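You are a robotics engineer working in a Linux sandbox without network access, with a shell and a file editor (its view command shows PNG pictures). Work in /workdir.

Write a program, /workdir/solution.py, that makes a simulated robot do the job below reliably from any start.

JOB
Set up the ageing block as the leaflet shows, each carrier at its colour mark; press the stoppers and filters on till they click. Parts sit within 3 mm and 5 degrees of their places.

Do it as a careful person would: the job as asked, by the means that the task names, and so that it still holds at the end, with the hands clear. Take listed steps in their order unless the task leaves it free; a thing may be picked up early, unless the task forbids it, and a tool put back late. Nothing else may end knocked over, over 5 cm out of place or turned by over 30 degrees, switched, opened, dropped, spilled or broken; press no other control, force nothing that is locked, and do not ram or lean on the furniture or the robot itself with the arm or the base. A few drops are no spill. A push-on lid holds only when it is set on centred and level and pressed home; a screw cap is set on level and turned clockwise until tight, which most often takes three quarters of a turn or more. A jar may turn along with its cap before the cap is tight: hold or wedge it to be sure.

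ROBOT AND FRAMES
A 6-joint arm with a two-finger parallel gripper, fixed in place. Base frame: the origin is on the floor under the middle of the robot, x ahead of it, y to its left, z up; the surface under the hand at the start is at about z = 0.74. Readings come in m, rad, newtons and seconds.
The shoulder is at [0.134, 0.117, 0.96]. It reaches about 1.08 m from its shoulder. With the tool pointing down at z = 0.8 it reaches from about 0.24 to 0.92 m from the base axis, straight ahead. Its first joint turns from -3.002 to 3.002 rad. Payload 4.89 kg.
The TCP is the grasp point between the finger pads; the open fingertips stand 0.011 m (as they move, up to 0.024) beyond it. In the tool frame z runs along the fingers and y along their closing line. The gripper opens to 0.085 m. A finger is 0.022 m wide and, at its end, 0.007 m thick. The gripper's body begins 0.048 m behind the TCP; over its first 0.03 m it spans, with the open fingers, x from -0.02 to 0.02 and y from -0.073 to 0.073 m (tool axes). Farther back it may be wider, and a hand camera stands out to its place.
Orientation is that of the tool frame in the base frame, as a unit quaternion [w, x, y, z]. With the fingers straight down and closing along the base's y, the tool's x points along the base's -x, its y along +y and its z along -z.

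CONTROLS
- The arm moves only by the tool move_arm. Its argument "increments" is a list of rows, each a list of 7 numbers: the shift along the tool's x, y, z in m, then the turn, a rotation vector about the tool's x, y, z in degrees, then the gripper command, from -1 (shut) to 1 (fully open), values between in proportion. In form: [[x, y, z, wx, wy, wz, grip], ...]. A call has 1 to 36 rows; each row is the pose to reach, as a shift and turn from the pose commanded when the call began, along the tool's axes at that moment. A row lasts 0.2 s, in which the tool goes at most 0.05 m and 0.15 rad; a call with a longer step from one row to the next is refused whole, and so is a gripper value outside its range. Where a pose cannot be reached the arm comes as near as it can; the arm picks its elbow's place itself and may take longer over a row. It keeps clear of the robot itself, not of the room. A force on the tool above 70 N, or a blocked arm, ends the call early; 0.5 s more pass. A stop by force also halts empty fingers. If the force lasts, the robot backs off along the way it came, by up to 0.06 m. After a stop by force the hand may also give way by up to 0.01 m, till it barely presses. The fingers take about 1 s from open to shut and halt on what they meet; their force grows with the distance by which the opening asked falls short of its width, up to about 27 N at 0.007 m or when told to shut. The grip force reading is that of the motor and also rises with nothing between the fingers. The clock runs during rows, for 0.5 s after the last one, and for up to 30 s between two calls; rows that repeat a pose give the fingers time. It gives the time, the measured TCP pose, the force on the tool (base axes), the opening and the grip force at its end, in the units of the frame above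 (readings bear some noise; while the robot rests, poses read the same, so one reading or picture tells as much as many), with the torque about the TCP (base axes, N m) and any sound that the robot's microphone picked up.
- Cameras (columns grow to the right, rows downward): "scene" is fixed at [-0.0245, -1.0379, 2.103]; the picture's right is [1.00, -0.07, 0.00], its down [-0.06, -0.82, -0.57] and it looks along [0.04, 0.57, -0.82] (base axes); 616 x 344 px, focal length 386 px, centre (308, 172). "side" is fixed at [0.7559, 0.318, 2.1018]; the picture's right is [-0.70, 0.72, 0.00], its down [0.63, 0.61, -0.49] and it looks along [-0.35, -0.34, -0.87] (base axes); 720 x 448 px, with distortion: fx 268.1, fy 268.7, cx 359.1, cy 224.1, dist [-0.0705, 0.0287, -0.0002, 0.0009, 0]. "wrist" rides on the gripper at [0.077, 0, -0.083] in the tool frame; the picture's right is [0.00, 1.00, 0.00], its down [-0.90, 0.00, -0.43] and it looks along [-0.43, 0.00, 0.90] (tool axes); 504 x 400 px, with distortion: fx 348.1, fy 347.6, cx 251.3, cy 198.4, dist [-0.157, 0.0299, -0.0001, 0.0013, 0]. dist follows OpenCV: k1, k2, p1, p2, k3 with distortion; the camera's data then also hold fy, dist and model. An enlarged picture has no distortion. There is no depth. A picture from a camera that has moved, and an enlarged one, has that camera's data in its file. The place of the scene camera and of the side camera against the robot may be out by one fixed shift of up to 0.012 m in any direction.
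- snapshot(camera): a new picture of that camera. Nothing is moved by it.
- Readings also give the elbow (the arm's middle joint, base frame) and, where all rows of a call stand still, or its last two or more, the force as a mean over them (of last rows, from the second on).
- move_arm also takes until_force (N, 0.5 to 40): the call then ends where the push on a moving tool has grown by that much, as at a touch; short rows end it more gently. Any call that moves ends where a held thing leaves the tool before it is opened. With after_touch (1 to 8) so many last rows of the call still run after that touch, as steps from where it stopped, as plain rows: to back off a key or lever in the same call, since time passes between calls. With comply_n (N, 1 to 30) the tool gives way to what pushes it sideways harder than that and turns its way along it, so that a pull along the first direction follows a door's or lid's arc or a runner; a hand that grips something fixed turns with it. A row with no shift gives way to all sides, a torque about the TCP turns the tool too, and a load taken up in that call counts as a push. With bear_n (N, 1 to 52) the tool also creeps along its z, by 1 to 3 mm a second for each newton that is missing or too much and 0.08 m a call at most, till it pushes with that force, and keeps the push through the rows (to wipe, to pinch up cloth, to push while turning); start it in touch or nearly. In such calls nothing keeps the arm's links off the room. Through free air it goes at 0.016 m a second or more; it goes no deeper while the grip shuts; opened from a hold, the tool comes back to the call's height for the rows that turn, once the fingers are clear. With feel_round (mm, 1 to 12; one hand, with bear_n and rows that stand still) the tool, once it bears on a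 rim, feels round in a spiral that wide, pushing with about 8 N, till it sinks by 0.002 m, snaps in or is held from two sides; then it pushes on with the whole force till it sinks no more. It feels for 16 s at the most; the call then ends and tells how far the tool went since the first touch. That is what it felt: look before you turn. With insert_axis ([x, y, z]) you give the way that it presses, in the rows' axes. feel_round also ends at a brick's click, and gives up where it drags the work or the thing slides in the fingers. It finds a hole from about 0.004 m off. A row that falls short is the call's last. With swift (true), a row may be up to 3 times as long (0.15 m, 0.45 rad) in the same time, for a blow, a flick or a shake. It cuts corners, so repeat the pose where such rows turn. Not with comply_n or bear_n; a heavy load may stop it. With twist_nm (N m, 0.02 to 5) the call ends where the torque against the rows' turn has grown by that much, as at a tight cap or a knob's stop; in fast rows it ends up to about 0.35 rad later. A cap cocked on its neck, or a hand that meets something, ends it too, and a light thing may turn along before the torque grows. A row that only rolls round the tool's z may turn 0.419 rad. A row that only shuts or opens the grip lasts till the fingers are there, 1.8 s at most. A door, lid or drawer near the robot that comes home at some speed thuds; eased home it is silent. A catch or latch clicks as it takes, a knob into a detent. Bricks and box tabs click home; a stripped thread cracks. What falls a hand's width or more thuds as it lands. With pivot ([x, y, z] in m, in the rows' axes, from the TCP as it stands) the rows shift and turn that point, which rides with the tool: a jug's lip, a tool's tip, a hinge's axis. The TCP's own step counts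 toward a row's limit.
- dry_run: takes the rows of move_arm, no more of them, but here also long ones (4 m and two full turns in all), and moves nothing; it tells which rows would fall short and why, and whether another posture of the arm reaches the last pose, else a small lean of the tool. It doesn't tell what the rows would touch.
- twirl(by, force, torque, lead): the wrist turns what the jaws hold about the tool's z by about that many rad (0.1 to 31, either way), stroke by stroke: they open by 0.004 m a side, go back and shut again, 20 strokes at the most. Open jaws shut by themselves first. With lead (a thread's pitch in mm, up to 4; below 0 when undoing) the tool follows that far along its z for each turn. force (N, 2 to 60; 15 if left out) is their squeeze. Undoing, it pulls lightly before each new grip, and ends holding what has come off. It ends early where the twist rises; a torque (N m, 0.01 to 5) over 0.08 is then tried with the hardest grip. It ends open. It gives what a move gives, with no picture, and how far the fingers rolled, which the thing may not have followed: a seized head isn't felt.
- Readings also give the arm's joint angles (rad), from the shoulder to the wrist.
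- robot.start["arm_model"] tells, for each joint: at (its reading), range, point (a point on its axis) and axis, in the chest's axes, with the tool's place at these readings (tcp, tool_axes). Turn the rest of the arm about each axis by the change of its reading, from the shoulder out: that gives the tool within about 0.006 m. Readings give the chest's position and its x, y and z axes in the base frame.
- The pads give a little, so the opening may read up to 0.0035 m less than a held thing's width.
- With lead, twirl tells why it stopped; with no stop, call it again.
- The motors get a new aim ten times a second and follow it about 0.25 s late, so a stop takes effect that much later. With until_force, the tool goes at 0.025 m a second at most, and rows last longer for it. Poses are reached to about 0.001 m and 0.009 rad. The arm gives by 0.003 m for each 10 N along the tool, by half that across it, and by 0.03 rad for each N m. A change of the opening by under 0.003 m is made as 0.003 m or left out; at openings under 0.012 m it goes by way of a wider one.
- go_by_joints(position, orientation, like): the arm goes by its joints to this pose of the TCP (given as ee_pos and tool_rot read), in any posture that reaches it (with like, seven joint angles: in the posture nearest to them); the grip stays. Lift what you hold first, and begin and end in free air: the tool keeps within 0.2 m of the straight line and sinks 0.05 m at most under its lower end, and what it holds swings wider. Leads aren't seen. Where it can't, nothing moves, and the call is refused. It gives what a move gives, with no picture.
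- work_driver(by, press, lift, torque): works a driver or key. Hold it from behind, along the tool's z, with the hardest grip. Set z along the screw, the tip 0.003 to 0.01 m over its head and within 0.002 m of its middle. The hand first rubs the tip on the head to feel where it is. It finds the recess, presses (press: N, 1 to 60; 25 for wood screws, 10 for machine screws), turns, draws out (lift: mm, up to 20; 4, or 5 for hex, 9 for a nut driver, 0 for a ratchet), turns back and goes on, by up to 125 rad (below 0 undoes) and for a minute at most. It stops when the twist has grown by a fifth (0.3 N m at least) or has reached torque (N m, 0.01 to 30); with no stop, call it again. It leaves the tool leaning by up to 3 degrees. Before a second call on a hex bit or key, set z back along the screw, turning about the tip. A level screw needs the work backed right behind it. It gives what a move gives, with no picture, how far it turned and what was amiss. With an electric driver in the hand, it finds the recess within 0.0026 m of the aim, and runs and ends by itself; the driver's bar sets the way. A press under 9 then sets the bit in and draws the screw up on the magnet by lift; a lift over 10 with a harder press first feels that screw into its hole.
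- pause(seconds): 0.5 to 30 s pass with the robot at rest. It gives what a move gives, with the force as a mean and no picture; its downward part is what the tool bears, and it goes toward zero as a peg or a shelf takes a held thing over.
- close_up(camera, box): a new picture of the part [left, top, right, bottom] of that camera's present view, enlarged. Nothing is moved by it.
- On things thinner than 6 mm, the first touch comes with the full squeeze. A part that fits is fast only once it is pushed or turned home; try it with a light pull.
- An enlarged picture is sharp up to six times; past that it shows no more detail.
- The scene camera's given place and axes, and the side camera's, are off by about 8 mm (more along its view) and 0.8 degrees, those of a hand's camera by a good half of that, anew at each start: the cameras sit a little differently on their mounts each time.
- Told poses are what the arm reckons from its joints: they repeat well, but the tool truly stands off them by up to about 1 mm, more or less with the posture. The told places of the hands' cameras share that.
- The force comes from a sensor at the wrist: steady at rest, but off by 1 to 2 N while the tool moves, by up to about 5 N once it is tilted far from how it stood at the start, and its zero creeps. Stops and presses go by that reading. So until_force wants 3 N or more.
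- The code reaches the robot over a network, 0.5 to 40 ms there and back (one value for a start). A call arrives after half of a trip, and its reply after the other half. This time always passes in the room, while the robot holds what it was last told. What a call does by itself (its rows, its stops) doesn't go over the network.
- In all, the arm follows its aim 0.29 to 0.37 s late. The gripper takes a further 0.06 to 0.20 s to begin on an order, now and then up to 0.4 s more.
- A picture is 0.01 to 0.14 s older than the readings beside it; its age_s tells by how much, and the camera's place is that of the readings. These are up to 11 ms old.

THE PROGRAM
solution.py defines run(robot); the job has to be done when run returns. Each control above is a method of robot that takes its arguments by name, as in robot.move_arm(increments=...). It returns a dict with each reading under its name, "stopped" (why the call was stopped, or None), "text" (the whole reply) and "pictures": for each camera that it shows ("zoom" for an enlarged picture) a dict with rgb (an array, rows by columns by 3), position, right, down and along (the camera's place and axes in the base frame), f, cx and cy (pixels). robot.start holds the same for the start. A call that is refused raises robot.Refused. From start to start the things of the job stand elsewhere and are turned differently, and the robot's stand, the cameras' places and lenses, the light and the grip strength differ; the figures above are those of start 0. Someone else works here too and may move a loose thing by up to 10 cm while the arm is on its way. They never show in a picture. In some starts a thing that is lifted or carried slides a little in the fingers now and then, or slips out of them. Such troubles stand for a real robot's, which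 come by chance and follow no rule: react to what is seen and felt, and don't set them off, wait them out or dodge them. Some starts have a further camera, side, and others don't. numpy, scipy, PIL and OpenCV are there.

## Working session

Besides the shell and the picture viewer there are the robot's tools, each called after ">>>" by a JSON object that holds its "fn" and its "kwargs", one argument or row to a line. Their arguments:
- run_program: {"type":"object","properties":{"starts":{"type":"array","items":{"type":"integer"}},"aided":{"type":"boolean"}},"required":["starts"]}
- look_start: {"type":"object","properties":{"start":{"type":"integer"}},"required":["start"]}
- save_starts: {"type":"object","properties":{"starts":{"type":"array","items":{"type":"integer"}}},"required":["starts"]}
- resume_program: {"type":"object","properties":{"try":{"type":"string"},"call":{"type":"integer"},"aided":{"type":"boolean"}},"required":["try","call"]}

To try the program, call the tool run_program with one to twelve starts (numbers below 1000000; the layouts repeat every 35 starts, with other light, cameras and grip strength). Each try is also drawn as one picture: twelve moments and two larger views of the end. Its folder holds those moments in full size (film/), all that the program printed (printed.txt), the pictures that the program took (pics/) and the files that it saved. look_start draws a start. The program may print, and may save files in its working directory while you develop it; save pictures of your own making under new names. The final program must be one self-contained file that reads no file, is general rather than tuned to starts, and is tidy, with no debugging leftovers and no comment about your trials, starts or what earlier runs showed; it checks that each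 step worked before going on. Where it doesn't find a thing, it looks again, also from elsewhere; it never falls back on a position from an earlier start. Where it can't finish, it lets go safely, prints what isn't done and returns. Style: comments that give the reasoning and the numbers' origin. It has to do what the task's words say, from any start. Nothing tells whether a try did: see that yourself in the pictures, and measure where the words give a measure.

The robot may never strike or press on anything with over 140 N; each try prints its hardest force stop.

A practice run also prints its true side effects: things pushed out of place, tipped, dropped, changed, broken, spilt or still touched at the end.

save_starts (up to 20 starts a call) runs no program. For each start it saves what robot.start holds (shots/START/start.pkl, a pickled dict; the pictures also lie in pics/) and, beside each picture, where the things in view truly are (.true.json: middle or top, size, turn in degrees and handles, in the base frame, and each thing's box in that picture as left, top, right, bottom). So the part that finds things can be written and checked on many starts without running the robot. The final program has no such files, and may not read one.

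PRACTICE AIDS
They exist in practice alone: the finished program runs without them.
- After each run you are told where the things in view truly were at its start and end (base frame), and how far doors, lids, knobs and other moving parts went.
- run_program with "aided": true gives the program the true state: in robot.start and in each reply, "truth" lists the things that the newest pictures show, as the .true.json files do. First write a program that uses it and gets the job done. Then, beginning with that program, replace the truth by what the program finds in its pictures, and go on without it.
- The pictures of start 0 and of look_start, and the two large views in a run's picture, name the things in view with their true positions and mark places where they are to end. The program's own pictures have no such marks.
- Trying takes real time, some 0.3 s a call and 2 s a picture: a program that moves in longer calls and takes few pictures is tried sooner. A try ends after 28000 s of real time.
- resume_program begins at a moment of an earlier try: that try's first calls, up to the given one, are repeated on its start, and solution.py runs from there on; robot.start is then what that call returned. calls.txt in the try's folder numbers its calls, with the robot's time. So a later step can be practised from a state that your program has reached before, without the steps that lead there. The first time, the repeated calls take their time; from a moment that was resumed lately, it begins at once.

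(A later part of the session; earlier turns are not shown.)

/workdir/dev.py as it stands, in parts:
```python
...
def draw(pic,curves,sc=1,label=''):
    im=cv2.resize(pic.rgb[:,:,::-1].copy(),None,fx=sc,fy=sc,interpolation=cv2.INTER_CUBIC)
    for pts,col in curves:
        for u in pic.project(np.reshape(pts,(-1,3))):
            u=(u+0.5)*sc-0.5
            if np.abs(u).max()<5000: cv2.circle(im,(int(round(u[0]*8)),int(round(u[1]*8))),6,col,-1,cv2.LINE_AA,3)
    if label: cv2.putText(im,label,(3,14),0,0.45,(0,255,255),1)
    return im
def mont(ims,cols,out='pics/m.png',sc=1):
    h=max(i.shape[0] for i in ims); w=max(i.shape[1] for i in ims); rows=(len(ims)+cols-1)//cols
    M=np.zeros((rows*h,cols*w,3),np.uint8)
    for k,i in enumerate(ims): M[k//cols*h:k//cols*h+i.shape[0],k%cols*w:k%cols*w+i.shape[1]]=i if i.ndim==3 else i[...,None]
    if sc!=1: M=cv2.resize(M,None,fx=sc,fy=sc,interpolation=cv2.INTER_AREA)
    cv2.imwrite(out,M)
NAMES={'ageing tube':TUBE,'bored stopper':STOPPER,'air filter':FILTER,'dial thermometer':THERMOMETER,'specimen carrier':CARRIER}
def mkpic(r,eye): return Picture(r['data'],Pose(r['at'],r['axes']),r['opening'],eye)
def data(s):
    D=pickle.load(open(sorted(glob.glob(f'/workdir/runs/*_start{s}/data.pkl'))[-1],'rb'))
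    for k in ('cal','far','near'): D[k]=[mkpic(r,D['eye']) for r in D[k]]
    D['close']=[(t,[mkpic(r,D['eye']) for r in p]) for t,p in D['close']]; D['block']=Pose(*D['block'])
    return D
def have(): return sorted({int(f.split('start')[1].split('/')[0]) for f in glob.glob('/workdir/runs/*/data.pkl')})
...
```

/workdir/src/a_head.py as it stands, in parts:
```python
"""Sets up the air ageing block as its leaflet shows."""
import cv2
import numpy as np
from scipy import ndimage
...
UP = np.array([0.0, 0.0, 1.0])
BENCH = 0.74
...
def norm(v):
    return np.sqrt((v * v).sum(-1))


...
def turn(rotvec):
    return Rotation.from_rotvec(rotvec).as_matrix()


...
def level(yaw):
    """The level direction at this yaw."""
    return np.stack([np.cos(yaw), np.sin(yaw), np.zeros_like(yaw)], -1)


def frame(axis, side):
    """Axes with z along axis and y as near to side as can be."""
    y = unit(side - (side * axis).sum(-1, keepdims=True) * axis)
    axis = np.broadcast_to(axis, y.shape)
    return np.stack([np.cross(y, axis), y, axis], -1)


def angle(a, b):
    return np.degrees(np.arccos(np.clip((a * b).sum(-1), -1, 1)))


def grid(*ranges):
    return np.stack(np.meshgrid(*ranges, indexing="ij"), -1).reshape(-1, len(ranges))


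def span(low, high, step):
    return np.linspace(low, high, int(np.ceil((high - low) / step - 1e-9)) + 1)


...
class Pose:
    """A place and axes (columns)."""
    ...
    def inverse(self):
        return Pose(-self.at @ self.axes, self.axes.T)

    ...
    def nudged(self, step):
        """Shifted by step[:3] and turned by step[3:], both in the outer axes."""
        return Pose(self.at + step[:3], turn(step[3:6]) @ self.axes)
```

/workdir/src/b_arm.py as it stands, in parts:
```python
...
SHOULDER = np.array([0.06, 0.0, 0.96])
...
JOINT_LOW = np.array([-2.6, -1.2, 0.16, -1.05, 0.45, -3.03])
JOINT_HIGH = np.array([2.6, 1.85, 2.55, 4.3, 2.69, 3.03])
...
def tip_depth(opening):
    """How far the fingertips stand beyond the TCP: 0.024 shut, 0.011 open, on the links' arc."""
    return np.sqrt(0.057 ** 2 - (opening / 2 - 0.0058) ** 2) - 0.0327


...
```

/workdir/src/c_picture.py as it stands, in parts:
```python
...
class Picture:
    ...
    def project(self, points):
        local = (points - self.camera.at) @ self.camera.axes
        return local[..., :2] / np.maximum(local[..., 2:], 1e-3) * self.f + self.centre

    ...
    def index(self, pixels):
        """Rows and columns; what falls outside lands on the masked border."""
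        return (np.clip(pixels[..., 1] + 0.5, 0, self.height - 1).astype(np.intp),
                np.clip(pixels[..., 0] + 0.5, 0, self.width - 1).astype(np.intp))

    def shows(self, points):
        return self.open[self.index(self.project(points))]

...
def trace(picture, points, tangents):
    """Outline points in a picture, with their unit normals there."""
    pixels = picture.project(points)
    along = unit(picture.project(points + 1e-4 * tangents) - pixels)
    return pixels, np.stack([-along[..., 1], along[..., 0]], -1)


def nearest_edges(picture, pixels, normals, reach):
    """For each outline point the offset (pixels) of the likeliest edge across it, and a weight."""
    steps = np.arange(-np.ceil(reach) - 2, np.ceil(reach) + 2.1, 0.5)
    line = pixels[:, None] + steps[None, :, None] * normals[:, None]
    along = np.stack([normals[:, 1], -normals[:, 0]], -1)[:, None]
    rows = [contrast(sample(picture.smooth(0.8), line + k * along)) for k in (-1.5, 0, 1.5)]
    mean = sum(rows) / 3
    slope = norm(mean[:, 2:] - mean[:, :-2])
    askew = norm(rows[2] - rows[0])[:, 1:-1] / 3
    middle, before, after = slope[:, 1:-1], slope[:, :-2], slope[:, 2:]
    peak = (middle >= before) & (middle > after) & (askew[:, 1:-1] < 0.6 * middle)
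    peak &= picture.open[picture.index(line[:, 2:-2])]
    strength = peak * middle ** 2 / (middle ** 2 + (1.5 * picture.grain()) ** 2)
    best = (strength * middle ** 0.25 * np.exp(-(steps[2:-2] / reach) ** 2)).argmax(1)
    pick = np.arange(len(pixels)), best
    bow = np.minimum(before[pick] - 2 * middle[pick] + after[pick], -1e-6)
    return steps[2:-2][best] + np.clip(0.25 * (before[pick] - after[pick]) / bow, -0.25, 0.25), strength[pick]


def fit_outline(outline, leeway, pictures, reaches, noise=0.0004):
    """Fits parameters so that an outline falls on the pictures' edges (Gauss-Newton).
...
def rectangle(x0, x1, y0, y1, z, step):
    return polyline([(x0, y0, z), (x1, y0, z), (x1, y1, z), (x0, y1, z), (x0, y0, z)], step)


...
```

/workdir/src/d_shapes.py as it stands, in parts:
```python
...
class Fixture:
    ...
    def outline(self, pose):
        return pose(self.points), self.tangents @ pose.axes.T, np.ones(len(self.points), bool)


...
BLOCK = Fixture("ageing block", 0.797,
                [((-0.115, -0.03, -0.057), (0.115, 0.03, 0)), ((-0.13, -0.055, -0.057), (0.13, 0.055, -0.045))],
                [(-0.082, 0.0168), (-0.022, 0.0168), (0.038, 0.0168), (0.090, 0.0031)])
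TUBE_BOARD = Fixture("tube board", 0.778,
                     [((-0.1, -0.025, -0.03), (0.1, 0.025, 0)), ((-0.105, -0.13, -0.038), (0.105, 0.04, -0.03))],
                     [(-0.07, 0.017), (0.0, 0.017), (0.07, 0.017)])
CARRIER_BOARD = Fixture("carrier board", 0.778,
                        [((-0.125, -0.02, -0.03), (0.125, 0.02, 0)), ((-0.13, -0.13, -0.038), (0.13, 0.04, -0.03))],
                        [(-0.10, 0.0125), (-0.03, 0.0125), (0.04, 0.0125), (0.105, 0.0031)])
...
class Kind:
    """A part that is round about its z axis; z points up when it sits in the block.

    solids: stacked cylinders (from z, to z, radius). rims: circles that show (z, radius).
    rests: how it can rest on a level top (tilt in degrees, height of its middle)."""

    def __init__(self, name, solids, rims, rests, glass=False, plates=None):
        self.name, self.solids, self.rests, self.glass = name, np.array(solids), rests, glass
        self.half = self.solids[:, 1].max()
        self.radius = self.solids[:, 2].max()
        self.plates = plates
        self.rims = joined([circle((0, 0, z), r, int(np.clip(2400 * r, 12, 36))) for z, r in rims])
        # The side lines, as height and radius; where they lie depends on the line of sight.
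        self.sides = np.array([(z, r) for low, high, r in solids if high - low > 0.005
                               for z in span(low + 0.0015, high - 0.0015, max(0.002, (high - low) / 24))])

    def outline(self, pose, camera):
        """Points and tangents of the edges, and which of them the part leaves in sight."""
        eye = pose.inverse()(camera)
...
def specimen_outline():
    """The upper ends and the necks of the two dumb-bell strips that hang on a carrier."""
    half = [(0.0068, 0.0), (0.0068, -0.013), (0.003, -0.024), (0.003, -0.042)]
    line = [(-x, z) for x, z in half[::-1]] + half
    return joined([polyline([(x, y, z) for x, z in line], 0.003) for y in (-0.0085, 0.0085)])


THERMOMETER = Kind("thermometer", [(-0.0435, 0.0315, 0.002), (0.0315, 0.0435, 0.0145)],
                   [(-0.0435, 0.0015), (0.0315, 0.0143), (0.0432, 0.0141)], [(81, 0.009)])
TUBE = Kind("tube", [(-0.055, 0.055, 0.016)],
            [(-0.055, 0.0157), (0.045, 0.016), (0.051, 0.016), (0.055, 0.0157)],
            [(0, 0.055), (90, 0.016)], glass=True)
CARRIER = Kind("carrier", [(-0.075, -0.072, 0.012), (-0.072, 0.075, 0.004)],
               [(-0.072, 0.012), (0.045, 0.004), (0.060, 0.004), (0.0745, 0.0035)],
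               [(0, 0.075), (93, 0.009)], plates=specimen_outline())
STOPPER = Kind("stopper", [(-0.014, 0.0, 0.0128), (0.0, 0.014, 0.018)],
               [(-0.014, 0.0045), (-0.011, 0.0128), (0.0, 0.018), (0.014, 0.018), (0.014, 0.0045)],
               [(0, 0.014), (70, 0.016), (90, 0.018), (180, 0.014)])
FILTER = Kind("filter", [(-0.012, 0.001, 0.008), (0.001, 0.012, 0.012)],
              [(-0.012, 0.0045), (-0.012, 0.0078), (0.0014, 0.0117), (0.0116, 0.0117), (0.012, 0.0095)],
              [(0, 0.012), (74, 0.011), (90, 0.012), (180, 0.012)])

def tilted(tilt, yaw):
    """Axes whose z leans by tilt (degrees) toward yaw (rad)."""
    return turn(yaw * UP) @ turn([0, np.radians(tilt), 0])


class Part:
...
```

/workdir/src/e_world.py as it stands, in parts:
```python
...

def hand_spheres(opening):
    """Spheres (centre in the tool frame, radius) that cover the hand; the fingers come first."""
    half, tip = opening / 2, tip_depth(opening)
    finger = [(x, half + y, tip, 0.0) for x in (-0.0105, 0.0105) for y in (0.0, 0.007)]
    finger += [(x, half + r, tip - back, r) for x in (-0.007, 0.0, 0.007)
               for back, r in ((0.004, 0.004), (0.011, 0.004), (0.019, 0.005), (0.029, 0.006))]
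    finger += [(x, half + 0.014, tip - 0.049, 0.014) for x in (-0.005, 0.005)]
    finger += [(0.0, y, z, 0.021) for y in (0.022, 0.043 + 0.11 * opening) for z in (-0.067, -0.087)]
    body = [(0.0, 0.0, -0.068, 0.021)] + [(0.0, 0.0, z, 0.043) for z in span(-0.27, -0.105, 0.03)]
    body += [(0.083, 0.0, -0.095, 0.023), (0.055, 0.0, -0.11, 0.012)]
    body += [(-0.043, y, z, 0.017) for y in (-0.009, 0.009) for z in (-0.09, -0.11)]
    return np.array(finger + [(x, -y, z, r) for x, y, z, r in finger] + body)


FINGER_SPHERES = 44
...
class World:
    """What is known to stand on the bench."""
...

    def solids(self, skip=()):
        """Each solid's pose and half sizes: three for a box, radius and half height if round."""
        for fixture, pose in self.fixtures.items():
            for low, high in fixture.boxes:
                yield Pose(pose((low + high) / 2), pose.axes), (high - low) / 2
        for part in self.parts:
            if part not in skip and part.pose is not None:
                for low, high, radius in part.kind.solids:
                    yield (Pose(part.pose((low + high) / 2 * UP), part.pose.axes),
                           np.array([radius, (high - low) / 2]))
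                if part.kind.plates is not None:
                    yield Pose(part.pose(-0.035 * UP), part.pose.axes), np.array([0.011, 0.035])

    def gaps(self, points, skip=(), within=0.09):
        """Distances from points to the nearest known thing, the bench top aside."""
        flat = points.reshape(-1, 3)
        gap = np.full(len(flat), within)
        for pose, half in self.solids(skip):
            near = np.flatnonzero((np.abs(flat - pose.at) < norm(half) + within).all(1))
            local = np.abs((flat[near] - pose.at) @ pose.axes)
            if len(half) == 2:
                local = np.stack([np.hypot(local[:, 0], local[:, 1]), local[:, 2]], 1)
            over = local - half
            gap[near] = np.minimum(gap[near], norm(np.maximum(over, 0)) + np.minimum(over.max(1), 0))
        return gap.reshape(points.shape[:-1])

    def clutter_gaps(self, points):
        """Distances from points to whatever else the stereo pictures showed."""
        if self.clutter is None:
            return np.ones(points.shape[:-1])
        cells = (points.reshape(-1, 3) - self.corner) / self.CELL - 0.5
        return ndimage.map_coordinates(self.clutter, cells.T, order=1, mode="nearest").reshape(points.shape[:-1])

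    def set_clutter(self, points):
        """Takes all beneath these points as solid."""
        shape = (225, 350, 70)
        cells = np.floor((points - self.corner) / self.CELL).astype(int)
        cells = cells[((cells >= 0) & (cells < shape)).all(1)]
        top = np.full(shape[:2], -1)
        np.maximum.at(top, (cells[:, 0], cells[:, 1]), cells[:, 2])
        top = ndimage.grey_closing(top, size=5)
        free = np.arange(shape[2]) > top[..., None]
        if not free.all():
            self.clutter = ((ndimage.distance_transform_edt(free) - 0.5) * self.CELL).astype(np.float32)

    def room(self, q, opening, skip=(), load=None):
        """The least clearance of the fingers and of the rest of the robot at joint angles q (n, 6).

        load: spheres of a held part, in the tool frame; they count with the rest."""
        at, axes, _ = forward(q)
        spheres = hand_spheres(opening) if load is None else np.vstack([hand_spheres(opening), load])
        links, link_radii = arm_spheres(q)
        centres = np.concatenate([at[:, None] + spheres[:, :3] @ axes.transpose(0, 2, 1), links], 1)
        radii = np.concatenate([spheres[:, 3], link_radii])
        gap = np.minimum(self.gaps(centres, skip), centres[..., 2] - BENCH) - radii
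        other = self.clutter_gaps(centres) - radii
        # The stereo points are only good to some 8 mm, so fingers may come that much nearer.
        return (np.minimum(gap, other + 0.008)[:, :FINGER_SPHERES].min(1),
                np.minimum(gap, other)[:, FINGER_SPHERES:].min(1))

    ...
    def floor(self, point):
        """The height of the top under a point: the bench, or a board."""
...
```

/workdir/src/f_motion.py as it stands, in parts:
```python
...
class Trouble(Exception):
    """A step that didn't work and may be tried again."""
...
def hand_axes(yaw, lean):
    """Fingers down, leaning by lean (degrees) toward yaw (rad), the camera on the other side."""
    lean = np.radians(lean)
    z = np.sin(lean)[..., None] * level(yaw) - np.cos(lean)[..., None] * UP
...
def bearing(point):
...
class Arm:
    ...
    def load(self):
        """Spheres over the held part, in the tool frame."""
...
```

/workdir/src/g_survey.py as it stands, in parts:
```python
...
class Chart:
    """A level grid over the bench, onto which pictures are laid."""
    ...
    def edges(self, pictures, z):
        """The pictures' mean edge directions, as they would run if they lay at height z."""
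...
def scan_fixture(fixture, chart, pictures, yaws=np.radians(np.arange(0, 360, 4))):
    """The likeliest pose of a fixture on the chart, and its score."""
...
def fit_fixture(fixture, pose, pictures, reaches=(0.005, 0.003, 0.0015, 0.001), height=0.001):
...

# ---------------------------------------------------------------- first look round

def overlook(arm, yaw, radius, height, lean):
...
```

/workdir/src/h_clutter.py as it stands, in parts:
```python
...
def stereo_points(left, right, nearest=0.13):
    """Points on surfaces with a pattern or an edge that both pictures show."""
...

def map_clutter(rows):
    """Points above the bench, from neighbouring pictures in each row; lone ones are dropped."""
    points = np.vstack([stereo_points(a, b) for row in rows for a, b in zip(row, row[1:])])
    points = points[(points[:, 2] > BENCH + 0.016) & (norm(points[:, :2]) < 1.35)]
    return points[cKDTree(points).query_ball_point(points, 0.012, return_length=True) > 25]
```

```bash
cd /workdir && python3 - <<'E'
import re
p='src/d_shapes.py'; s=open(p).read()
s=s.replace('''    rests: how it can rest on a level top (tilt in degrees, height of its middle)."""

    def __init__(self, name, solids, rims, rests, glass=False, plates=None):
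        self.name, self.solids, self.rests, self.glass = name, np.array(solids), rests, glass
''','''    rests: how it can rest on a level top (tilt in degrees, height of its middle).
    handles: the heights on its axis at which the fingers may take it."""

    def __init__(self, name, solids, rims, rests, handles, glass=False, plates=None):
        self.name, self.solids, self.rests, self.glass = name, np.array(solids), rests, glass
        self.handles = handles
''')
s=s.replace('''(0.0432, 0.0141)], [(81, 0.009)])''','''(0.0432, 0.0141)], [(81, 0.009)], [0.0375])''')
s=s.replace('''[(0, 0.055), (90, 0.016)], glass=True)''','''[(0, 0.055), (90, 0.016)], [0.040, 0.022, 0.0, -0.025], glass=True)''')
s=s.replace('''[(0, 0.075), (93, 0.009)], plates=''','''[(0, 0.075), (93, 0.009)], [0.060, 0.045], plates=''')
s=s.replace('''(90, 0.018), (180, 0.014)])''','''(90, 0.018), (180, 0.014)], [0.007])''')
s=s.replace('''(90, 0.012), (180, 0.012)])''','''(90, 0.012), (180, 0.012)], [0.0065])''')
s=s.replace('''(0.045, 0.004), (0.060, 0.004), (0.0745, 0.0035)]''','''(0.047, 0.004), (0.062, 0.004), (0.075, 0.003)]''')
s=s.replace('''half = [(0.0068, 0.0), (0.0068, -0.013), (0.003, -0.024), (0.003, -0.042)]''','''half = [(0.0068, 0.003), (0.0068, -0.010), (0.003, -0.021), (0.003, -0.039)]''')
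open(p,'w').write(s)
p='src/e_world.py'; s=open(p).read()
s=s.replace('''    def room(self, q, opening, skip=(), load=None):''','''    def room(self, q, opening, skip=(), load=None):''')
s=s.replace('''        top = ndimage.grey_closing(top, size=5)
''','''        # Plain faces give no points, and the fingers hide the tops of tall things: gaps of
        # 0.04 m are closed, and of 0.13 m between what stands over 0.16 m high.
        top = np.maximum(ndimage.grey_closing(top, size=5), ndimage.grey_closing(np.where(top > 20, top, -1), size=17))
''')
open(p,'w').write(s)
E
cat > src/i_grips.py <<'E'


# ---------------------------------------------------------------- how to take a part

class Grip:
    """One way to hold a part: its pose in the tool frame (hold), the width between the pads,
    and how far the tool leans from the part's axis (None if it is held by its end faces)."""

    def __init__(self, hold, width, cost, lean=None):
        self.hold, self.width, self.cost, self.lean = hold, width, cost, lean


def side_grips(kind, handle):
    """Grips across the part, the tool leaning to its axis by any angle."""
    low, high, radius = next(solid for solid in kind.solids if solid[0] < handle < solid[1])
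    tip, line = tip_depth(2 * radius), span(low, high, 0.0005) - handle
    for lean, x, back in grid(span(-150, 150, 7.5), (-0.005, 0.0, 0.005), (0.001, 0.0035, 0.006, 0.009, 0.013)):
        axis = np.array([np.sin(np.radians(lean)), 0, -np.cos(np.radians(lean))])
        anchor = np.array([x, 0, tip - back])
        # The pads touch along a line; the longer it is, the less the part can swing.
        touch = anchor + line[:, None] * axis
        length = 0.0005 * ((np.abs(touch[:, 0]) < 0.010) & (touch[:, 2] < tip) & (touch[:, 2] > tip - 0.035)).sum()
        if length > 0.006:
            cost = 4 * max(1 - length / min(high - low, 0.020), 0) + 80 * abs(x) + 10 * (kind.handles[0] - handle)
            yield Grip(Pose(anchor - handle * axis, frame(axis, np.array([0, 1.0, 0]))), 2 * radius, cost, lean)


def face_grips(kind):
    """Grips on the end faces of a short part, or of the dial beside its stem."""
    low, high, backs = (-kind.half, kind.half, (0.004, 0.008)) if kind.half < 0.02 else (*kind.solids[-1, :2], (-0.0035,))
    for sign, back in grid((-1, 1), backs):
        axis = np.array([0, sign, 0.0])
        at = (tip_depth(high - low) - back) * UP - (low + high) / 2 * axis
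        yield Grip(Pose(at, frame(axis, np.array([1.0, 0, 0]))), high - low, 1.0)


@functools.cache
def grips(kind):
    """The grips in which only the pads meet the part."""
    ways = [grip for handle in kind.handles for grip in side_grips(kind, handle)]
    if kind not in (TUBE, CARRIER):
        ways += face_grips(kind)
    alone, fitting = World(), []
    for grip in ways:
        alone.parts = [Part(kind, grip.hold)]
        spheres = hand_spheres(grip.width)
        gap = alone.gaps(spheres[:, :3]) - spheres[:, 3]
        if gap[:FINGER_SPHERES].min() > -0.0005 and gap[FINGER_SPHERES:].min() > 0.006:
            fitting.append(grip)
    return fitting


def spun(pose, spins):
    """The pose's axes turned about its own z by each of these angles."""
    return pose.axes @ Rotation.from_rotvec(np.outer(spins, UP)).as_matrix()


def tool_options(world, part, pose, grip, spins, rise):
    """Tool poses that hold the part at pose, one for each spin, with their costs (inf if unfit).

    The hand must also fit when raised by rise, and with the fingers 0.007 m off each side."""
    back = grip.hold.inverse()
    axes = spun(pose, spins)
    at, axes = pose.at + axes @ back.at, axes @ back.axes
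    tilt = angle(axes[..., 2], -UP)
    q, fits = inverse(at, axes)
    above, fits_above = inverse(at + rise * UP, axes)
    fits &= fits_above & (tilt < 66)
    cost = np.full(len(spins), np.inf)
    if fits.any():
        q, above = q[fits], above[fits]
        way = np.vstack([q + share * (above - q) for share in (0, 0.4, 1)])
        fingers, rest = (room.reshape(3, -1).min(0) for room in world.room(way, grip.width + 0.014, (part,)))
        fingers = np.minimum(fingers, world.room(q, grip.width, (part,))[0])
        slack = np.minimum(q - JOINT_LOW, JOINT_HIGH - q).min(1)
        # Fingers are placed to about 1 mm; the rest of the hand and the arm are only roughly modelled.
        cost[fits] = np.where((fingers < 0.0012) | (rest < 0.005), np.inf,
                              3 * np.maximum(1 - fingers / 0.007, 0) ** 2 + 4 * np.maximum(1 - rest / 0.025, 0) ** 2
                              + np.maximum(1 - slack / 0.2, 0) + (tilt[fits] / 45) ** 2 + 0.1 * np.abs(q[:, 5]))
    return at, axes, cost


class Plan:
    """Where the tool takes a part (pick) and where it lets go (drop), the part then being at goal."""

    def __init__(self, cost, grip=None, pick=None, drop=None, goal=None):
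        self.cost, self.grip, self.pick, self.drop, self.goal = cost, grip, pick, drop, goal


SPINS = np.radians(np.arange(0, 360, 15))


def plan_move(world, part, start, goal, depth, seating, limit=np.inf):
    """The cheapest way to bring a part from start to goal, where it sinks in by depth."""
    def squared(pose):
        """A round part is turned about its axis so that spin 0 has the fingers close level."""
        lying = part.kind is not CARRIER and abs(pose.axis[2]) < 0.99
        return Pose(pose.at, frame(pose.axis, np.cross(UP, pose.axis))) if lying else pose

    def own_cost(grip):
        if not seating:
            return grip.cost
        # Leaning the camera's way, a part hides its own lower end and the place it is to go.
        return np.inf if grip.lean is None else grip.cost + (grip.lean / 40) ** 2 + max(grip.lean - 15, 0) / 10

    start, goal, best = squared(start), squared(goal), Plan(limit)
    for grip in sorted(grips(part.kind), key=own_cost):
        if own_cost(grip) >= best.cost:
            break
        pick_at, pick_axes, pick = tool_options(world, part, start, grip, SPINS, 0.05)
        if own_cost(grip) + pick.min() >= best.cost:
            continue
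        drop_at, drop_axes, drop = tool_options(world, part, goal, grip, SPINS, depth + 0.02)
        total = pick[:, None] + drop
        if part.kind is CARRIER and seating:
            # A carrier keeps its specimens to the front and back, so it may only go in half a turn on.
            total[np.abs(np.sin(SPINS[:, None] - SPINS)) > 0.01] = np.inf
        i, j = np.unravel_index(total.argmin(), total.shape)
        if own_cost(grip) + total[i, j] < best.cost:
            best = Plan(own_cost(grip) + total[i, j], grip, Pose(pick_at[i], pick_axes[i]),
                        Pose(drop_at[j], drop_axes[j]), goal)
    return best


def free_spots(world, part):
    """The roomiest level places among the fixtures, where there is sure to be bench."""
    corners = np.vstack([pose(grid(*fixture.boxes[1].T[:2], (0,))) for fixture, pose in world.fixtures.items()])[:, :2]
    hull = cv2.convexHull(corners.astype(np.float32))
    places = [(x, y) for x, y in grid(*[span(a, b, 0.015) for a, b in zip(corners.min(0), corners.max(0))])
              if cv2.pointPolygonTest(hull, (x, y), True) > 0.025]
    ring = (part.kind.half + 0.008) * level(np.radians(np.arange(0, 360, 30)))
    spots = np.array([(x, y, world.floor(np.array([x, y, BENCH]))) for x, y in places])
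    spots = spots[[all(world.floor(point) <= spot[2] and world.floor((point + spot) / 2) == spot[2]
                       for point in spot + ring) for spot in spots]]
    over = spots + 0.03 * UP
    room = np.minimum(world.gaps(over, (part,), boards=False), world.clutter_gaps(over))
    merit = room - 0.3 * np.maximum(np.abs(norm(spots[:, :2] - SHOULDER[:2]) - 0.62) - 0.1, 0)
    chosen = []
    for k in np.argsort(-merit):
        if room[k] > part.kind.half + 0.012 and all(norm(spots[k] - spot) > 0.06 for spot in chosen):
            chosen.append(spots[k])
    return chosen[:3]


def plan_for(world, part, seat, depth):
    """Straight to the seat if that goes well enough; else to a free spot, to be taken anew."""
    best = plan_move(world, part, part.pose, seat, depth, True)
    best.direct = True
    # A stop on the way is worth about as much as a grip at 60 degrees.
    detour = 4.0
    for spot in free_spots(world, part) if best.cost > detour + 2 else ():
        for tilt, height in part.kind.rests:
            # A lying part is best taken with its top end toward the robot, but not straight so.
            for off in (0,) if tilt == 0 else (135, -135, 100, -100) if tilt <= 100 else ():
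                halt = Pose(spot + height * UP, tilted(tilt, bearing(spot) + np.radians(off)))
                first = plan_move(world, part, part.pose, halt, 0.02, False, best.cost - detour)
                if first.grip:
                    then = plan_move(world, part, halt, seat, depth, True, best.cost - detour - 0.5 * first.cost)
                    if then.grip:
                        first.cost, first.direct = detour + 0.5 * first.cost + then.cost, False
                        best = first
    if best.grip is None:
        raise Trouble(f"the hand can't get at the {part}")
    return best
E
python3 - <<'E'
p='/workdir/src/e_world.py'; s=open(p).read()
s=s.replace('''    def solids(self, skip=()):
        """Each solid's pose and half sizes: three for a box, radius and half height if round."""
        for fixture, pose in self.fixtures.items():
            for low, high in fixture.boxes:
''','''    def solids(self, skip=(), boards=True):
        """Each solid's pose and half sizes: three for a box, radius and half height if round."""
        for fixture, pose in self.fixtures.items():
            for low, high in fixture.boxes[:2 if boards or fixture is BLOCK else 1]:
''')
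s=s.replace("def gaps(self, points, skip=(), within=0.09):","def gaps(self, points, skip=(), within=0.09, boards=True):")
s=s.replace("for pose, half in self.solids(skip):","for pose, half in self.solids(skip, boards):")
s=s.replace("def hand_spheres(opening):","@functools.lru_cache(64)\ndef hand_spheres(opening):")
open(p,'w').write(s)
p='/workdir/src/a_head.py'; s=open(p).read()
s=s.replace("import cv2\n","import functools\nimport itertools\n\nimport cv2\n",1)
open(p,'w').write(s)
p='/workdir/src/g_survey.py'; s=open(p).read()
s=s.replace('''# ---------------------------------------------------------------- first look round
''','''def find_boards(world, pictures):
    """Adds the two boards to the world, by the holes in their racks."""
    middle = bearing(world.fixtures[BLOCK].at)
    chart = Chart(SHOULDER + 0.72 * level(middle), middle, (0.8, 1.28), 0.0025)
    for board in (TUBE_BOARD, CARRIER_BOARD):
        pose, _ = scan_fixture(board, chart, pictures, np.radians(np.arange(0, 360, 3)))
        pose, shares = fit_fixture(board, pose, pictures)
        # A rack looks much the same when turned round; the edge of its board tells the front.
        (x0, y0, _), (x1, y1, z) = board.boxes[1]
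        points, tangents = rectangle(x0, x1, y0, y1, z, 0.005)
        ways = [pose, pose * Pose(np.zeros(3), turn(np.pi * UP))]
        pose = max(ways, key=lambda way: sum(agreement(picture, way(points), tangents @ way.axes.T, 1.5).sum()
                                             for picture in pictures))
        if shares.max() > 0.55:
            world.fixtures[board] = pose


# ---------------------------------------------------------------- first look round
''')
open(p,'w').write(s)
p='/workdir/src/c_picture.py'; s=open(p).read()
s=s.replace('''def nearest_edges(''','''def agreement(picture, points, tangents, spread):
    """From -1 to 1 for each outline point: how well an edge of the picture runs along there."""
    pixels, normals = trace(picture, points, tangents)
    return (picture.edges(spread)[picture.index(pixels)] * (normals[..., 0] - 1j * normals[..., 1]) ** 2).real


def nearest_edges(''')
open(p,'w').write(s)
E
cat >> dev.py <<'E'
import os
def true_parts(D):
    "Parts fitted from truth + close views"
    out=[]
    for t,P in D['close']:
        k=NAMES[t['name']]; best=None
        for dy in ((0,) if t['tilt']<3 or t['tilt']>177 else (0,90,180,270)):
            p0=Pose(t['centre'],tilted(t['tilt'],np.radians(t['yaw']+dy)))
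            x,dev,sh=fit_outline(lambda x,pic:k.outline(p0.nudged(x),pic.camera.at),[.003]*3+[.05]*3,P,(.003,.002,.001,.0006))
            if best is None or sh.sum()>best[0]: best=sh.sum(),p0.nudged(x)
        out.append((t['name'],best[1].at,best[1].axes,t['tilt']))
    return out
def cached(s):
    f=f'/workdir/cache/{s}.pkl'
    if not os.path.exists(f):
        os.makedirs('/workdir/cache',exist_ok=True)
        D=data(s); w=World(); w.fixtures[BLOCK]=D['block']; find_boards(w,D['far']+D['near'])
        pickle.dump(dict(fix={k.name:(p.at,p.axes) for k,p in w.fixtures.items()},cloud=map_clutter([D['far'],D['near']]).astype(np.float32),parts=true_parts(D)),open(f,'wb'))
    C=pickle.load(open(f,'rb')); w=World()
    for fx in (BLOCK,TUBE_BOARD,CARRIER_BOARD): w.fixtures[fx]=Pose(*C['fix'][fx.name])
    w.parts=[Part(NAMES[n],Pose(a,b)) for n,a,b,_ in C['parts']]
    return w,C['cloud'].astype(float)
E
cat > t.py <<'E'
from dev import *
for s in have()[int(sys.argv[1])::2]:
    w,c=cached(s)
    print(s,[round(np.degrees(np.arctan2(p.axes[1,0],p.axes[0,0]))) for p in w.fixtures.values()],flush=True)
E
(python3 t.py 0 > o0 2>&1 & python3 t.py 1 > o1 2>&1; wait); cat o0 o1 | tr '\n' ' '
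```

```text
0 [-93, -87, -88] 2 [86, -90, -90] 4 [-92, -90, -90] 6 [-177, -90, -99] 8 [-140, -131, -135] 10 [-176, -87, -96] 12 [-89, -90, -90] 14 [-87, -90, -98] 16 [164, -90, -90] 18 [-93, -90, -90] 20 [-173, -90, -91] 22 [87, -90, -90] 24 [-53, -98, -90] 26 [-90, -90, -90] 28 [-81, -90, -90] 30 [-85, -90, -90] 32 [-176, -90, -90] 34 [-99, -90, -89] 1 [-90, -90, -90] 3 [-81, -90, -87] 5 [-91, -90, -82] 7 [-179, -92, -90] 9 [-91, -86, -90] 11 [-90, -90, -90] 13 [-174, -48, -48] 15 [-92, -88, -89] 17 [-80, -90, -90] 19 [-87, -91, -87] 21 [-94, -90, -90] 23 [-128, -135, -144] 25 [-95, -90, -93] 27 [-51, -45, -45] 29 [-96, -90, -90] 31 [-164, -90, -93] 33 [-42, -45, -50] 
```

```bash
cd /workdir && python3 - <<'E'
p='/workdir/src/h_clutter.py'; s=open(p).read()
s=s[:s.index('def map_clutter')]+'''def crowded(points):
    return points[cKDTree(points).query_ball_point(points, 0.012, return_length=True) > 25]


def stereo_cloud(rows):
    """Points above the bench, from neighbouring pictures in each row; lone ones are dropped."""
    points = np.vstack([stereo_points(a, b) for row in rows for a, b in zip(row, row[1:])])
    return crowded(points[(points[:, 2] > BENCH + 0.016) & (norm(points[:, :2]) < 1.35)])


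def map_clutter(world, cloud):
    """What the known things don't account for is taken as clutter; stereo smears edges by some 12 mm."""
    world.set_clutter(crowded(cloud[world.gaps(cloud, within=0.02) > 0.014]))
'''
open(p,'w').write(s)
p='/workdir/dev.py'; s=open(p).read()
s=s.replace("map_clutter([D['far'],D['near']])","stereo_cloud([D['far'],D['near']])")
open(p,'w').write(s)
E
cat > t.py <<'E'
from dev import *
SE={THERMOMETER:(0.0,.04),TUBE:(0.010,.045),CARRIER:(0.033,.107),STOPPER:(0.065,.057),FILTER:(0.107,.013)}
for s in have()[int(sys.argv[1])::2]:
    w,c=cached(s); map_clutter(w,c); B=w.fixtures[BLOCK]; out=[]; t0=time.time()
    for kind in (THERMOMETER,TUBE,CARRIER,STOPPER,FILTER):
        for k,part in enumerate([p for p in w.parts if p.kind is kind]):
            x=.09 if kind is THERMOMETER else -.082+.06*k
            seat=Pose(B([x,0,SE[kind][0]]),B.axes)
            try:
                pl=plan_for(w,part,seat,SE[kind][1])
                d=f"{kind.name[:2]}{pl.cost:.1f}"
                if pl.cost>2.5 or not pl.direct: d+=f"({'' if pl.direct else 'RE '}t{angle(part.pose.axis,UP):.0f} l{pl.grip.lean} p{angle(pl.pick.axis,-UP):.0f} r{norm(part.pose.at[:2]):.2f})"
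            except Trouble: d=f"{kind.name[:2]}FAIL(t{angle(part.pose.axis,UP):.0f} r{norm(part.pose.at[:2]):.2f})"
            out.append(d); part.pose=seat
    print(s,' '.join(out),round(time.time()-t0),flush=True)
E
export OMP_NUM_THREADS=1 OPENBLAS_NUM_THREADS=1; (timeout 550 python3 t.py 0 > o0 2>&1 & timeout 550 python3 t.py 1 > o1 2>&1; wait); cat o0 o1
```

```text
0 th2.8(t74 l-15.0 p59 r1.02) tu0.0 tu0.0 tu7.4(RE t91 l-90.0 p15 r0.90) ca0.1 ca0.0 ca0.0 st0.9 st0.9 st0.9 fi0.0 fi0.0 fi0.0 72
2 th3.9(t80 l-52.5 p28 r1.09) tu0.0 tu0.0 tu0.0 ca0.0 ca0.0 ca0.0 st0.9 st0.9 st0.9 fi0.1 fi0.0 fi0.0 5
4 th2.9(t81 l-30.0 p51 r0.53) tu0.0 tu0.0 tu0.0 ca0.1 ca0.0 ca0.0 st0.9 st1.0 st0.9 fi0.0 fi0.0 fi0.0 5
6 th3.1(t81 l-37.5 p44 r0.68) tu0.0 tu0.2 tu0.6 ca0.1 ca0.2 ca1.0 st0.9 st0.9 st1.4 fi0.0 fi0.0 fi0.5 10
8 th4.7(t79 l-60.0 p19 r0.82) tu0.0 tu0.0 tu0.0 ca0.1 ca0.0 ca0.0 st0.9 st4.6(t90 l-37.5 p52 r0.56) st0.9 fi3.4(t78 l-45.0 p33 r0.77) fi0.0 fi0.0 5
10 th4.3(t81 l-30.0 p52 r0.85) tu0.0 tu0.0 tu0.0 ca0.1 ca0.2 ca0.1 st0.9 st0.9 st7.0(RE t68 l-82.5 p21 r0.83) fi0.4 fi0.1 fi0.0 50
12 th8.1(RE t80 lNone p46 r1.09) tu0.0 tu0.0 tu0.0 ca0.0 ca0.0 ca0.0 st0.9 st0.9 st0.9 fi0.0 fi1.7 fi0.1 23
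14 th4.7(t81 l-60.0 p21 r0.95) tu0.0 tuFAIL(t91 r0.89) tu0.0 ca0.0 ca0.0 ca0.0 st0.9 st0.9 st1.8 fi0.0 fi0.9 fi0.0 79
16 th5.3(t81 l-60.0 p25 r0.85) tu0.0 tu0.0 tu3.7(t91 l-37.5 p53 r0.67) ca0.1 ca0.1 ca0.1 st0.9 st1.2 st2.2 fi0.0 fi0.0 fi0.4 7
18 th5.4(t81 l-30.0 p52 r0.91) tu0.0 tu0.0 tu0.0 ca0.1 ca0.0 ca0.0 st0.9 st6.4(t70 l-60.0 p17 r0.88) st0.9 fi1.5 fi0.1 fi0.0 45
20 th4.1(t75 l-52.5 p22 r0.76) tu0.0 tu0.0 tu0.0 ca0.1 ca0.1 ca0.2 st0.9 st1.4 st0.9 fi0.1 fi0.0 fi0.8 5
22 th6.9(RE t81 l-97.5 p22 r1.03) tu0.0 tu0.0 tu0.0 ca0.1 ca0.0 ca0.0 st0.9 st0.9 st0.9 fi0.0 fi2.5 fi0.1 30
24 th7.0(RE t79 l-90.0 p18 r1.01) tu0.0 tu0.0 tu0.0 ca0.0 ca0.0 ca0.0 st0.9 st0.9 st0.9 fi0.0 fi0.8 fi0.0 27
26 th3.6(t74 l-37.5 p37 r0.83) tu0.0 tu0.0 tu0.0 ca0.1 ca0.0 ca0.0 st0.9 st0.9 st2.0 fi0.0 fi0.0 fi0.1 5
28 th3.0(t80 l-30.0 p51 r0.84) tu0.0 tu0.0 tu0.0 ca0.4 ca0.1 ca0.0 st0.9 st0.9 st0.9 fi0.0 fi0.0 fi4.7(t1 l-45.0 p45 r1.10) 5
30 th6.6(RE t79 l-82.5 p4 r0.83) tuFAIL(t91 r0.96) tu0.0 tu0.0 ca0.1 ca0.0 ca0.0 st0.9 st0.9 st0.9 fi0.0 fi0.8 fi0.5 37
32 th5.0(t81 l-52.5 p32 r0.98) tu0.0 tu0.0 tu0.0 ca0.1 ca0.1 ca0.2 st0.9 st0.9 st0.9 fi0.2 fi0.0 fi1.0 5
34 th6.6(RE t87 l-82.5 p5 r0.87) tu0.0 tu0.0 tu0.0 ca0.1 ca0.1 ca0.0 st0.9 st0.9 st1.3 fi1.8 fi7.1(RE t92 l-97.5 p16 r1.01) fi0.0 69
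1 th6.8(RE t81 l82.5 p15 r0.71) tu0.0 tu0.0 tu0.0 ca0.0 ca0.0 ca0.0 st0.9 st0.9 st0.9 fi0.0 fi0.0 fi0.1 26
3 th2.9(t82 l-30.0 p52 r0.81) tu6.1(RE t90 l60.0 p30 r0.52) tu6.2(t57 l-60.0 p13 r0.80) tu0.0 ca0.0 ca0.0 ca0.0 st1.2 st0.9 st0.9 fi0.0 fi0.8 fi0.0 149
5 th6.7(RE t80 l-82.5 p15 r0.98) tu0.0 tu0.0 tu0.0 ca0.1 ca0.1 ca0.0 st0.9 st1.9 st0.9 fiFAIL(t180 r0.74) fi0.0 fi0.0 62
7 th3.3(t86 l-30.0 p56 r0.70) tu0.0 tu11.8(RE t91 l120.0 p32 r0.89) tu9.0(RE t91 l-105.0 p14 r0.82) ca0.1 ca0.1 ca0.1 st0.9 st0.9 st0.9 fi0.0 fi3.0(t76 l-22.5 p54 r0.68) fi0.0 104
9 thFAIL(t81 r1.11) tu0.0 tu0.0 tu0.0 ca0.1 ca0.0 ca0.0 st0.9 st1.8 st1.0 fi0.0 fi0.0 fi0.1 17
11 thFAIL(t80 r1.07) tu0.0 tu0.0 tu0.0 ca0.1 ca0.0 ca0.0 st0.9 st1.4 st1.3 fi0.1 fi0.0 fi0.0 22
13 th5.1(t76 l-60.0 p16 r0.64) tu1.7 tu2.0 tu0.0 ca1.9 ca2.2 ca0.1 st2.8(t0 l-30.0 p30 r0.72) st3.2(t0 l-30.0 p30 r0.75) st0.9 fi1.8 fi2.2 fi0.2 37
15 th6.7(RE t81 l-82.5 p1 r0.87) tu0.0 tu0.0 tu0.0 ca0.1 ca0.0 ca0.0 st0.9 st0.9 st0.9 fi0.8 fi0.1 fi0.0 23
17 th4.2(t80 l-45.0 p35 r0.77) tu0.0 tu0.0 tu0.0 ca0.4 ca0.1 ca0.0 st0.9 st2.2 st0.9 fi0.0 fi0.4 fi0.2 5
19 thFAIL(t80 r1.12) tu0.0 tu0.0 tu5.3(RE t90 l60.0 p30 r0.63) ca0.1 ca0.0 ca0.0 st0.9 st0.9 st0.9 fi0.0 fi3.6(t1 l-37.5 p37 r1.10) fi0.4 55
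21 th2.9(t81 l-30.0 p51 r0.69) tu0.0 tu0.0 tu0.0 ca0.1 ca0.0 ca0.0 st0.9 st0.9 st0.9 fi0.0 fiFAIL(t180 r0.94) fi0.8 34
```

```bash
cd /workdir && cat > t.py <<'E'
from dev import *
for s in have():
    w,c=cached(s)
    for p in w.parts:
        if p.kind is THERMOMETER:
            d=p.pose([0,0,.0375]); 
            if norm(d[:2])>0.95: print(s,'dial r',round(norm((d-SHOULDER)[:2]),3),'mid',round(norm((p.pose.at-SHOULDER)[:2]),3),'dir',round((np.degrees(np.arctan2(p.pose.axis[1],p.pose.axis[0])-bearing(d))+180)%360-180),'z',round(d[2],4))
# min tilt by radius
for r in span(.85,1.12,.03):
    out=[]
    for off in (-45,-30,-15,0,15,30,45,60):
        t=np.arange(0,80.); ax=hand_axes(np.full(80,np.radians(off)),t); at=SHOULDER*(1,1,0)+[r,0,.745]-0.02*ax[...,2]
        q,f=inverse(at,ax); out.append(int(t[f][0]) if f.any() else -1)
    print(round(r,2),out)
ims=[]
for s,k in ((9,'dial thermometer'),(11,'dial thermometer'),(19,'dial thermometer'),(14,'ageing tube'),(30,'ageing tube'),(0,'ageing tube'),(3,'ageing tube')):
    D=data(s)
    for t,P in D['close']:
        if t['name']==k and t['tilt']>20:
            c=np.array(t['centre']); pic=min([p for p in D['far']+D['near'] if p.shows(c)],key=lambda p:norm(p.project(c)-[250,130]))
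            ims+= [draw(pic,[(c,(0,0,255))],1,str(s)),draw(P[0],[],1,str(s))]
mont(ims,4,sc=0.85)
E
python3 t.py
```

```text
0 dial r 0.943 mid 0.975 dir -152 z 0.764
2 dial r 1.008 mid 1.04 dir -147 z 0.7549
5 dial r 0.943 mid 0.926 dir -61 z 0.7544
9 dial r 1.044 mid 1.062 dir -118 z 0.7558
11 dial r 1.006 mid 1.018 dir -108 z 0.7549
12 dial r 1.057 mid 1.04 dir -61 z 0.7555
19 dial r 1.032 mid 1.068 dir 167 z 0.7557
22 dial r 0.994 mid 0.974 dir -56 z 0.7561
24 dial r 0.983 mid 0.96 dir 52 z 0.7554
25 dial r 1.038 mid 1.042 dir 95 z 0.7552
31 dial r 1.034 mid 1.007 dir -42 z 0.7551
32 dial r 0.932 mid 0.924 dir -77 z 0.755
0.85 [0, 0, 0, 0, 0, 0, 0, 0]
0.88 [0, 0, 0, 0, 0, 0, 0, 0]
0.91 [0, 0, 0, 0, 0, 0, 0, 0]
0.94 [6, 5, 4, 4, 4, 5, 6, 8]
0.97 [16, 13, 11, 11, 11, 13, 16, 23]
1.0 [29, 22, 19, 18, 19, 21, 27, 46]
1.03 [-1, 33, 28, 27, 28, 32, 43, -1]
1.06 [-1, -1, 41, 38, 39, 49, -1, -1]
1.09 [-1, -1, -1, -1, -1, -1, -1, -1]
1.12 [-1, -1, -1, -1, -1, -1, -1, -1]
```

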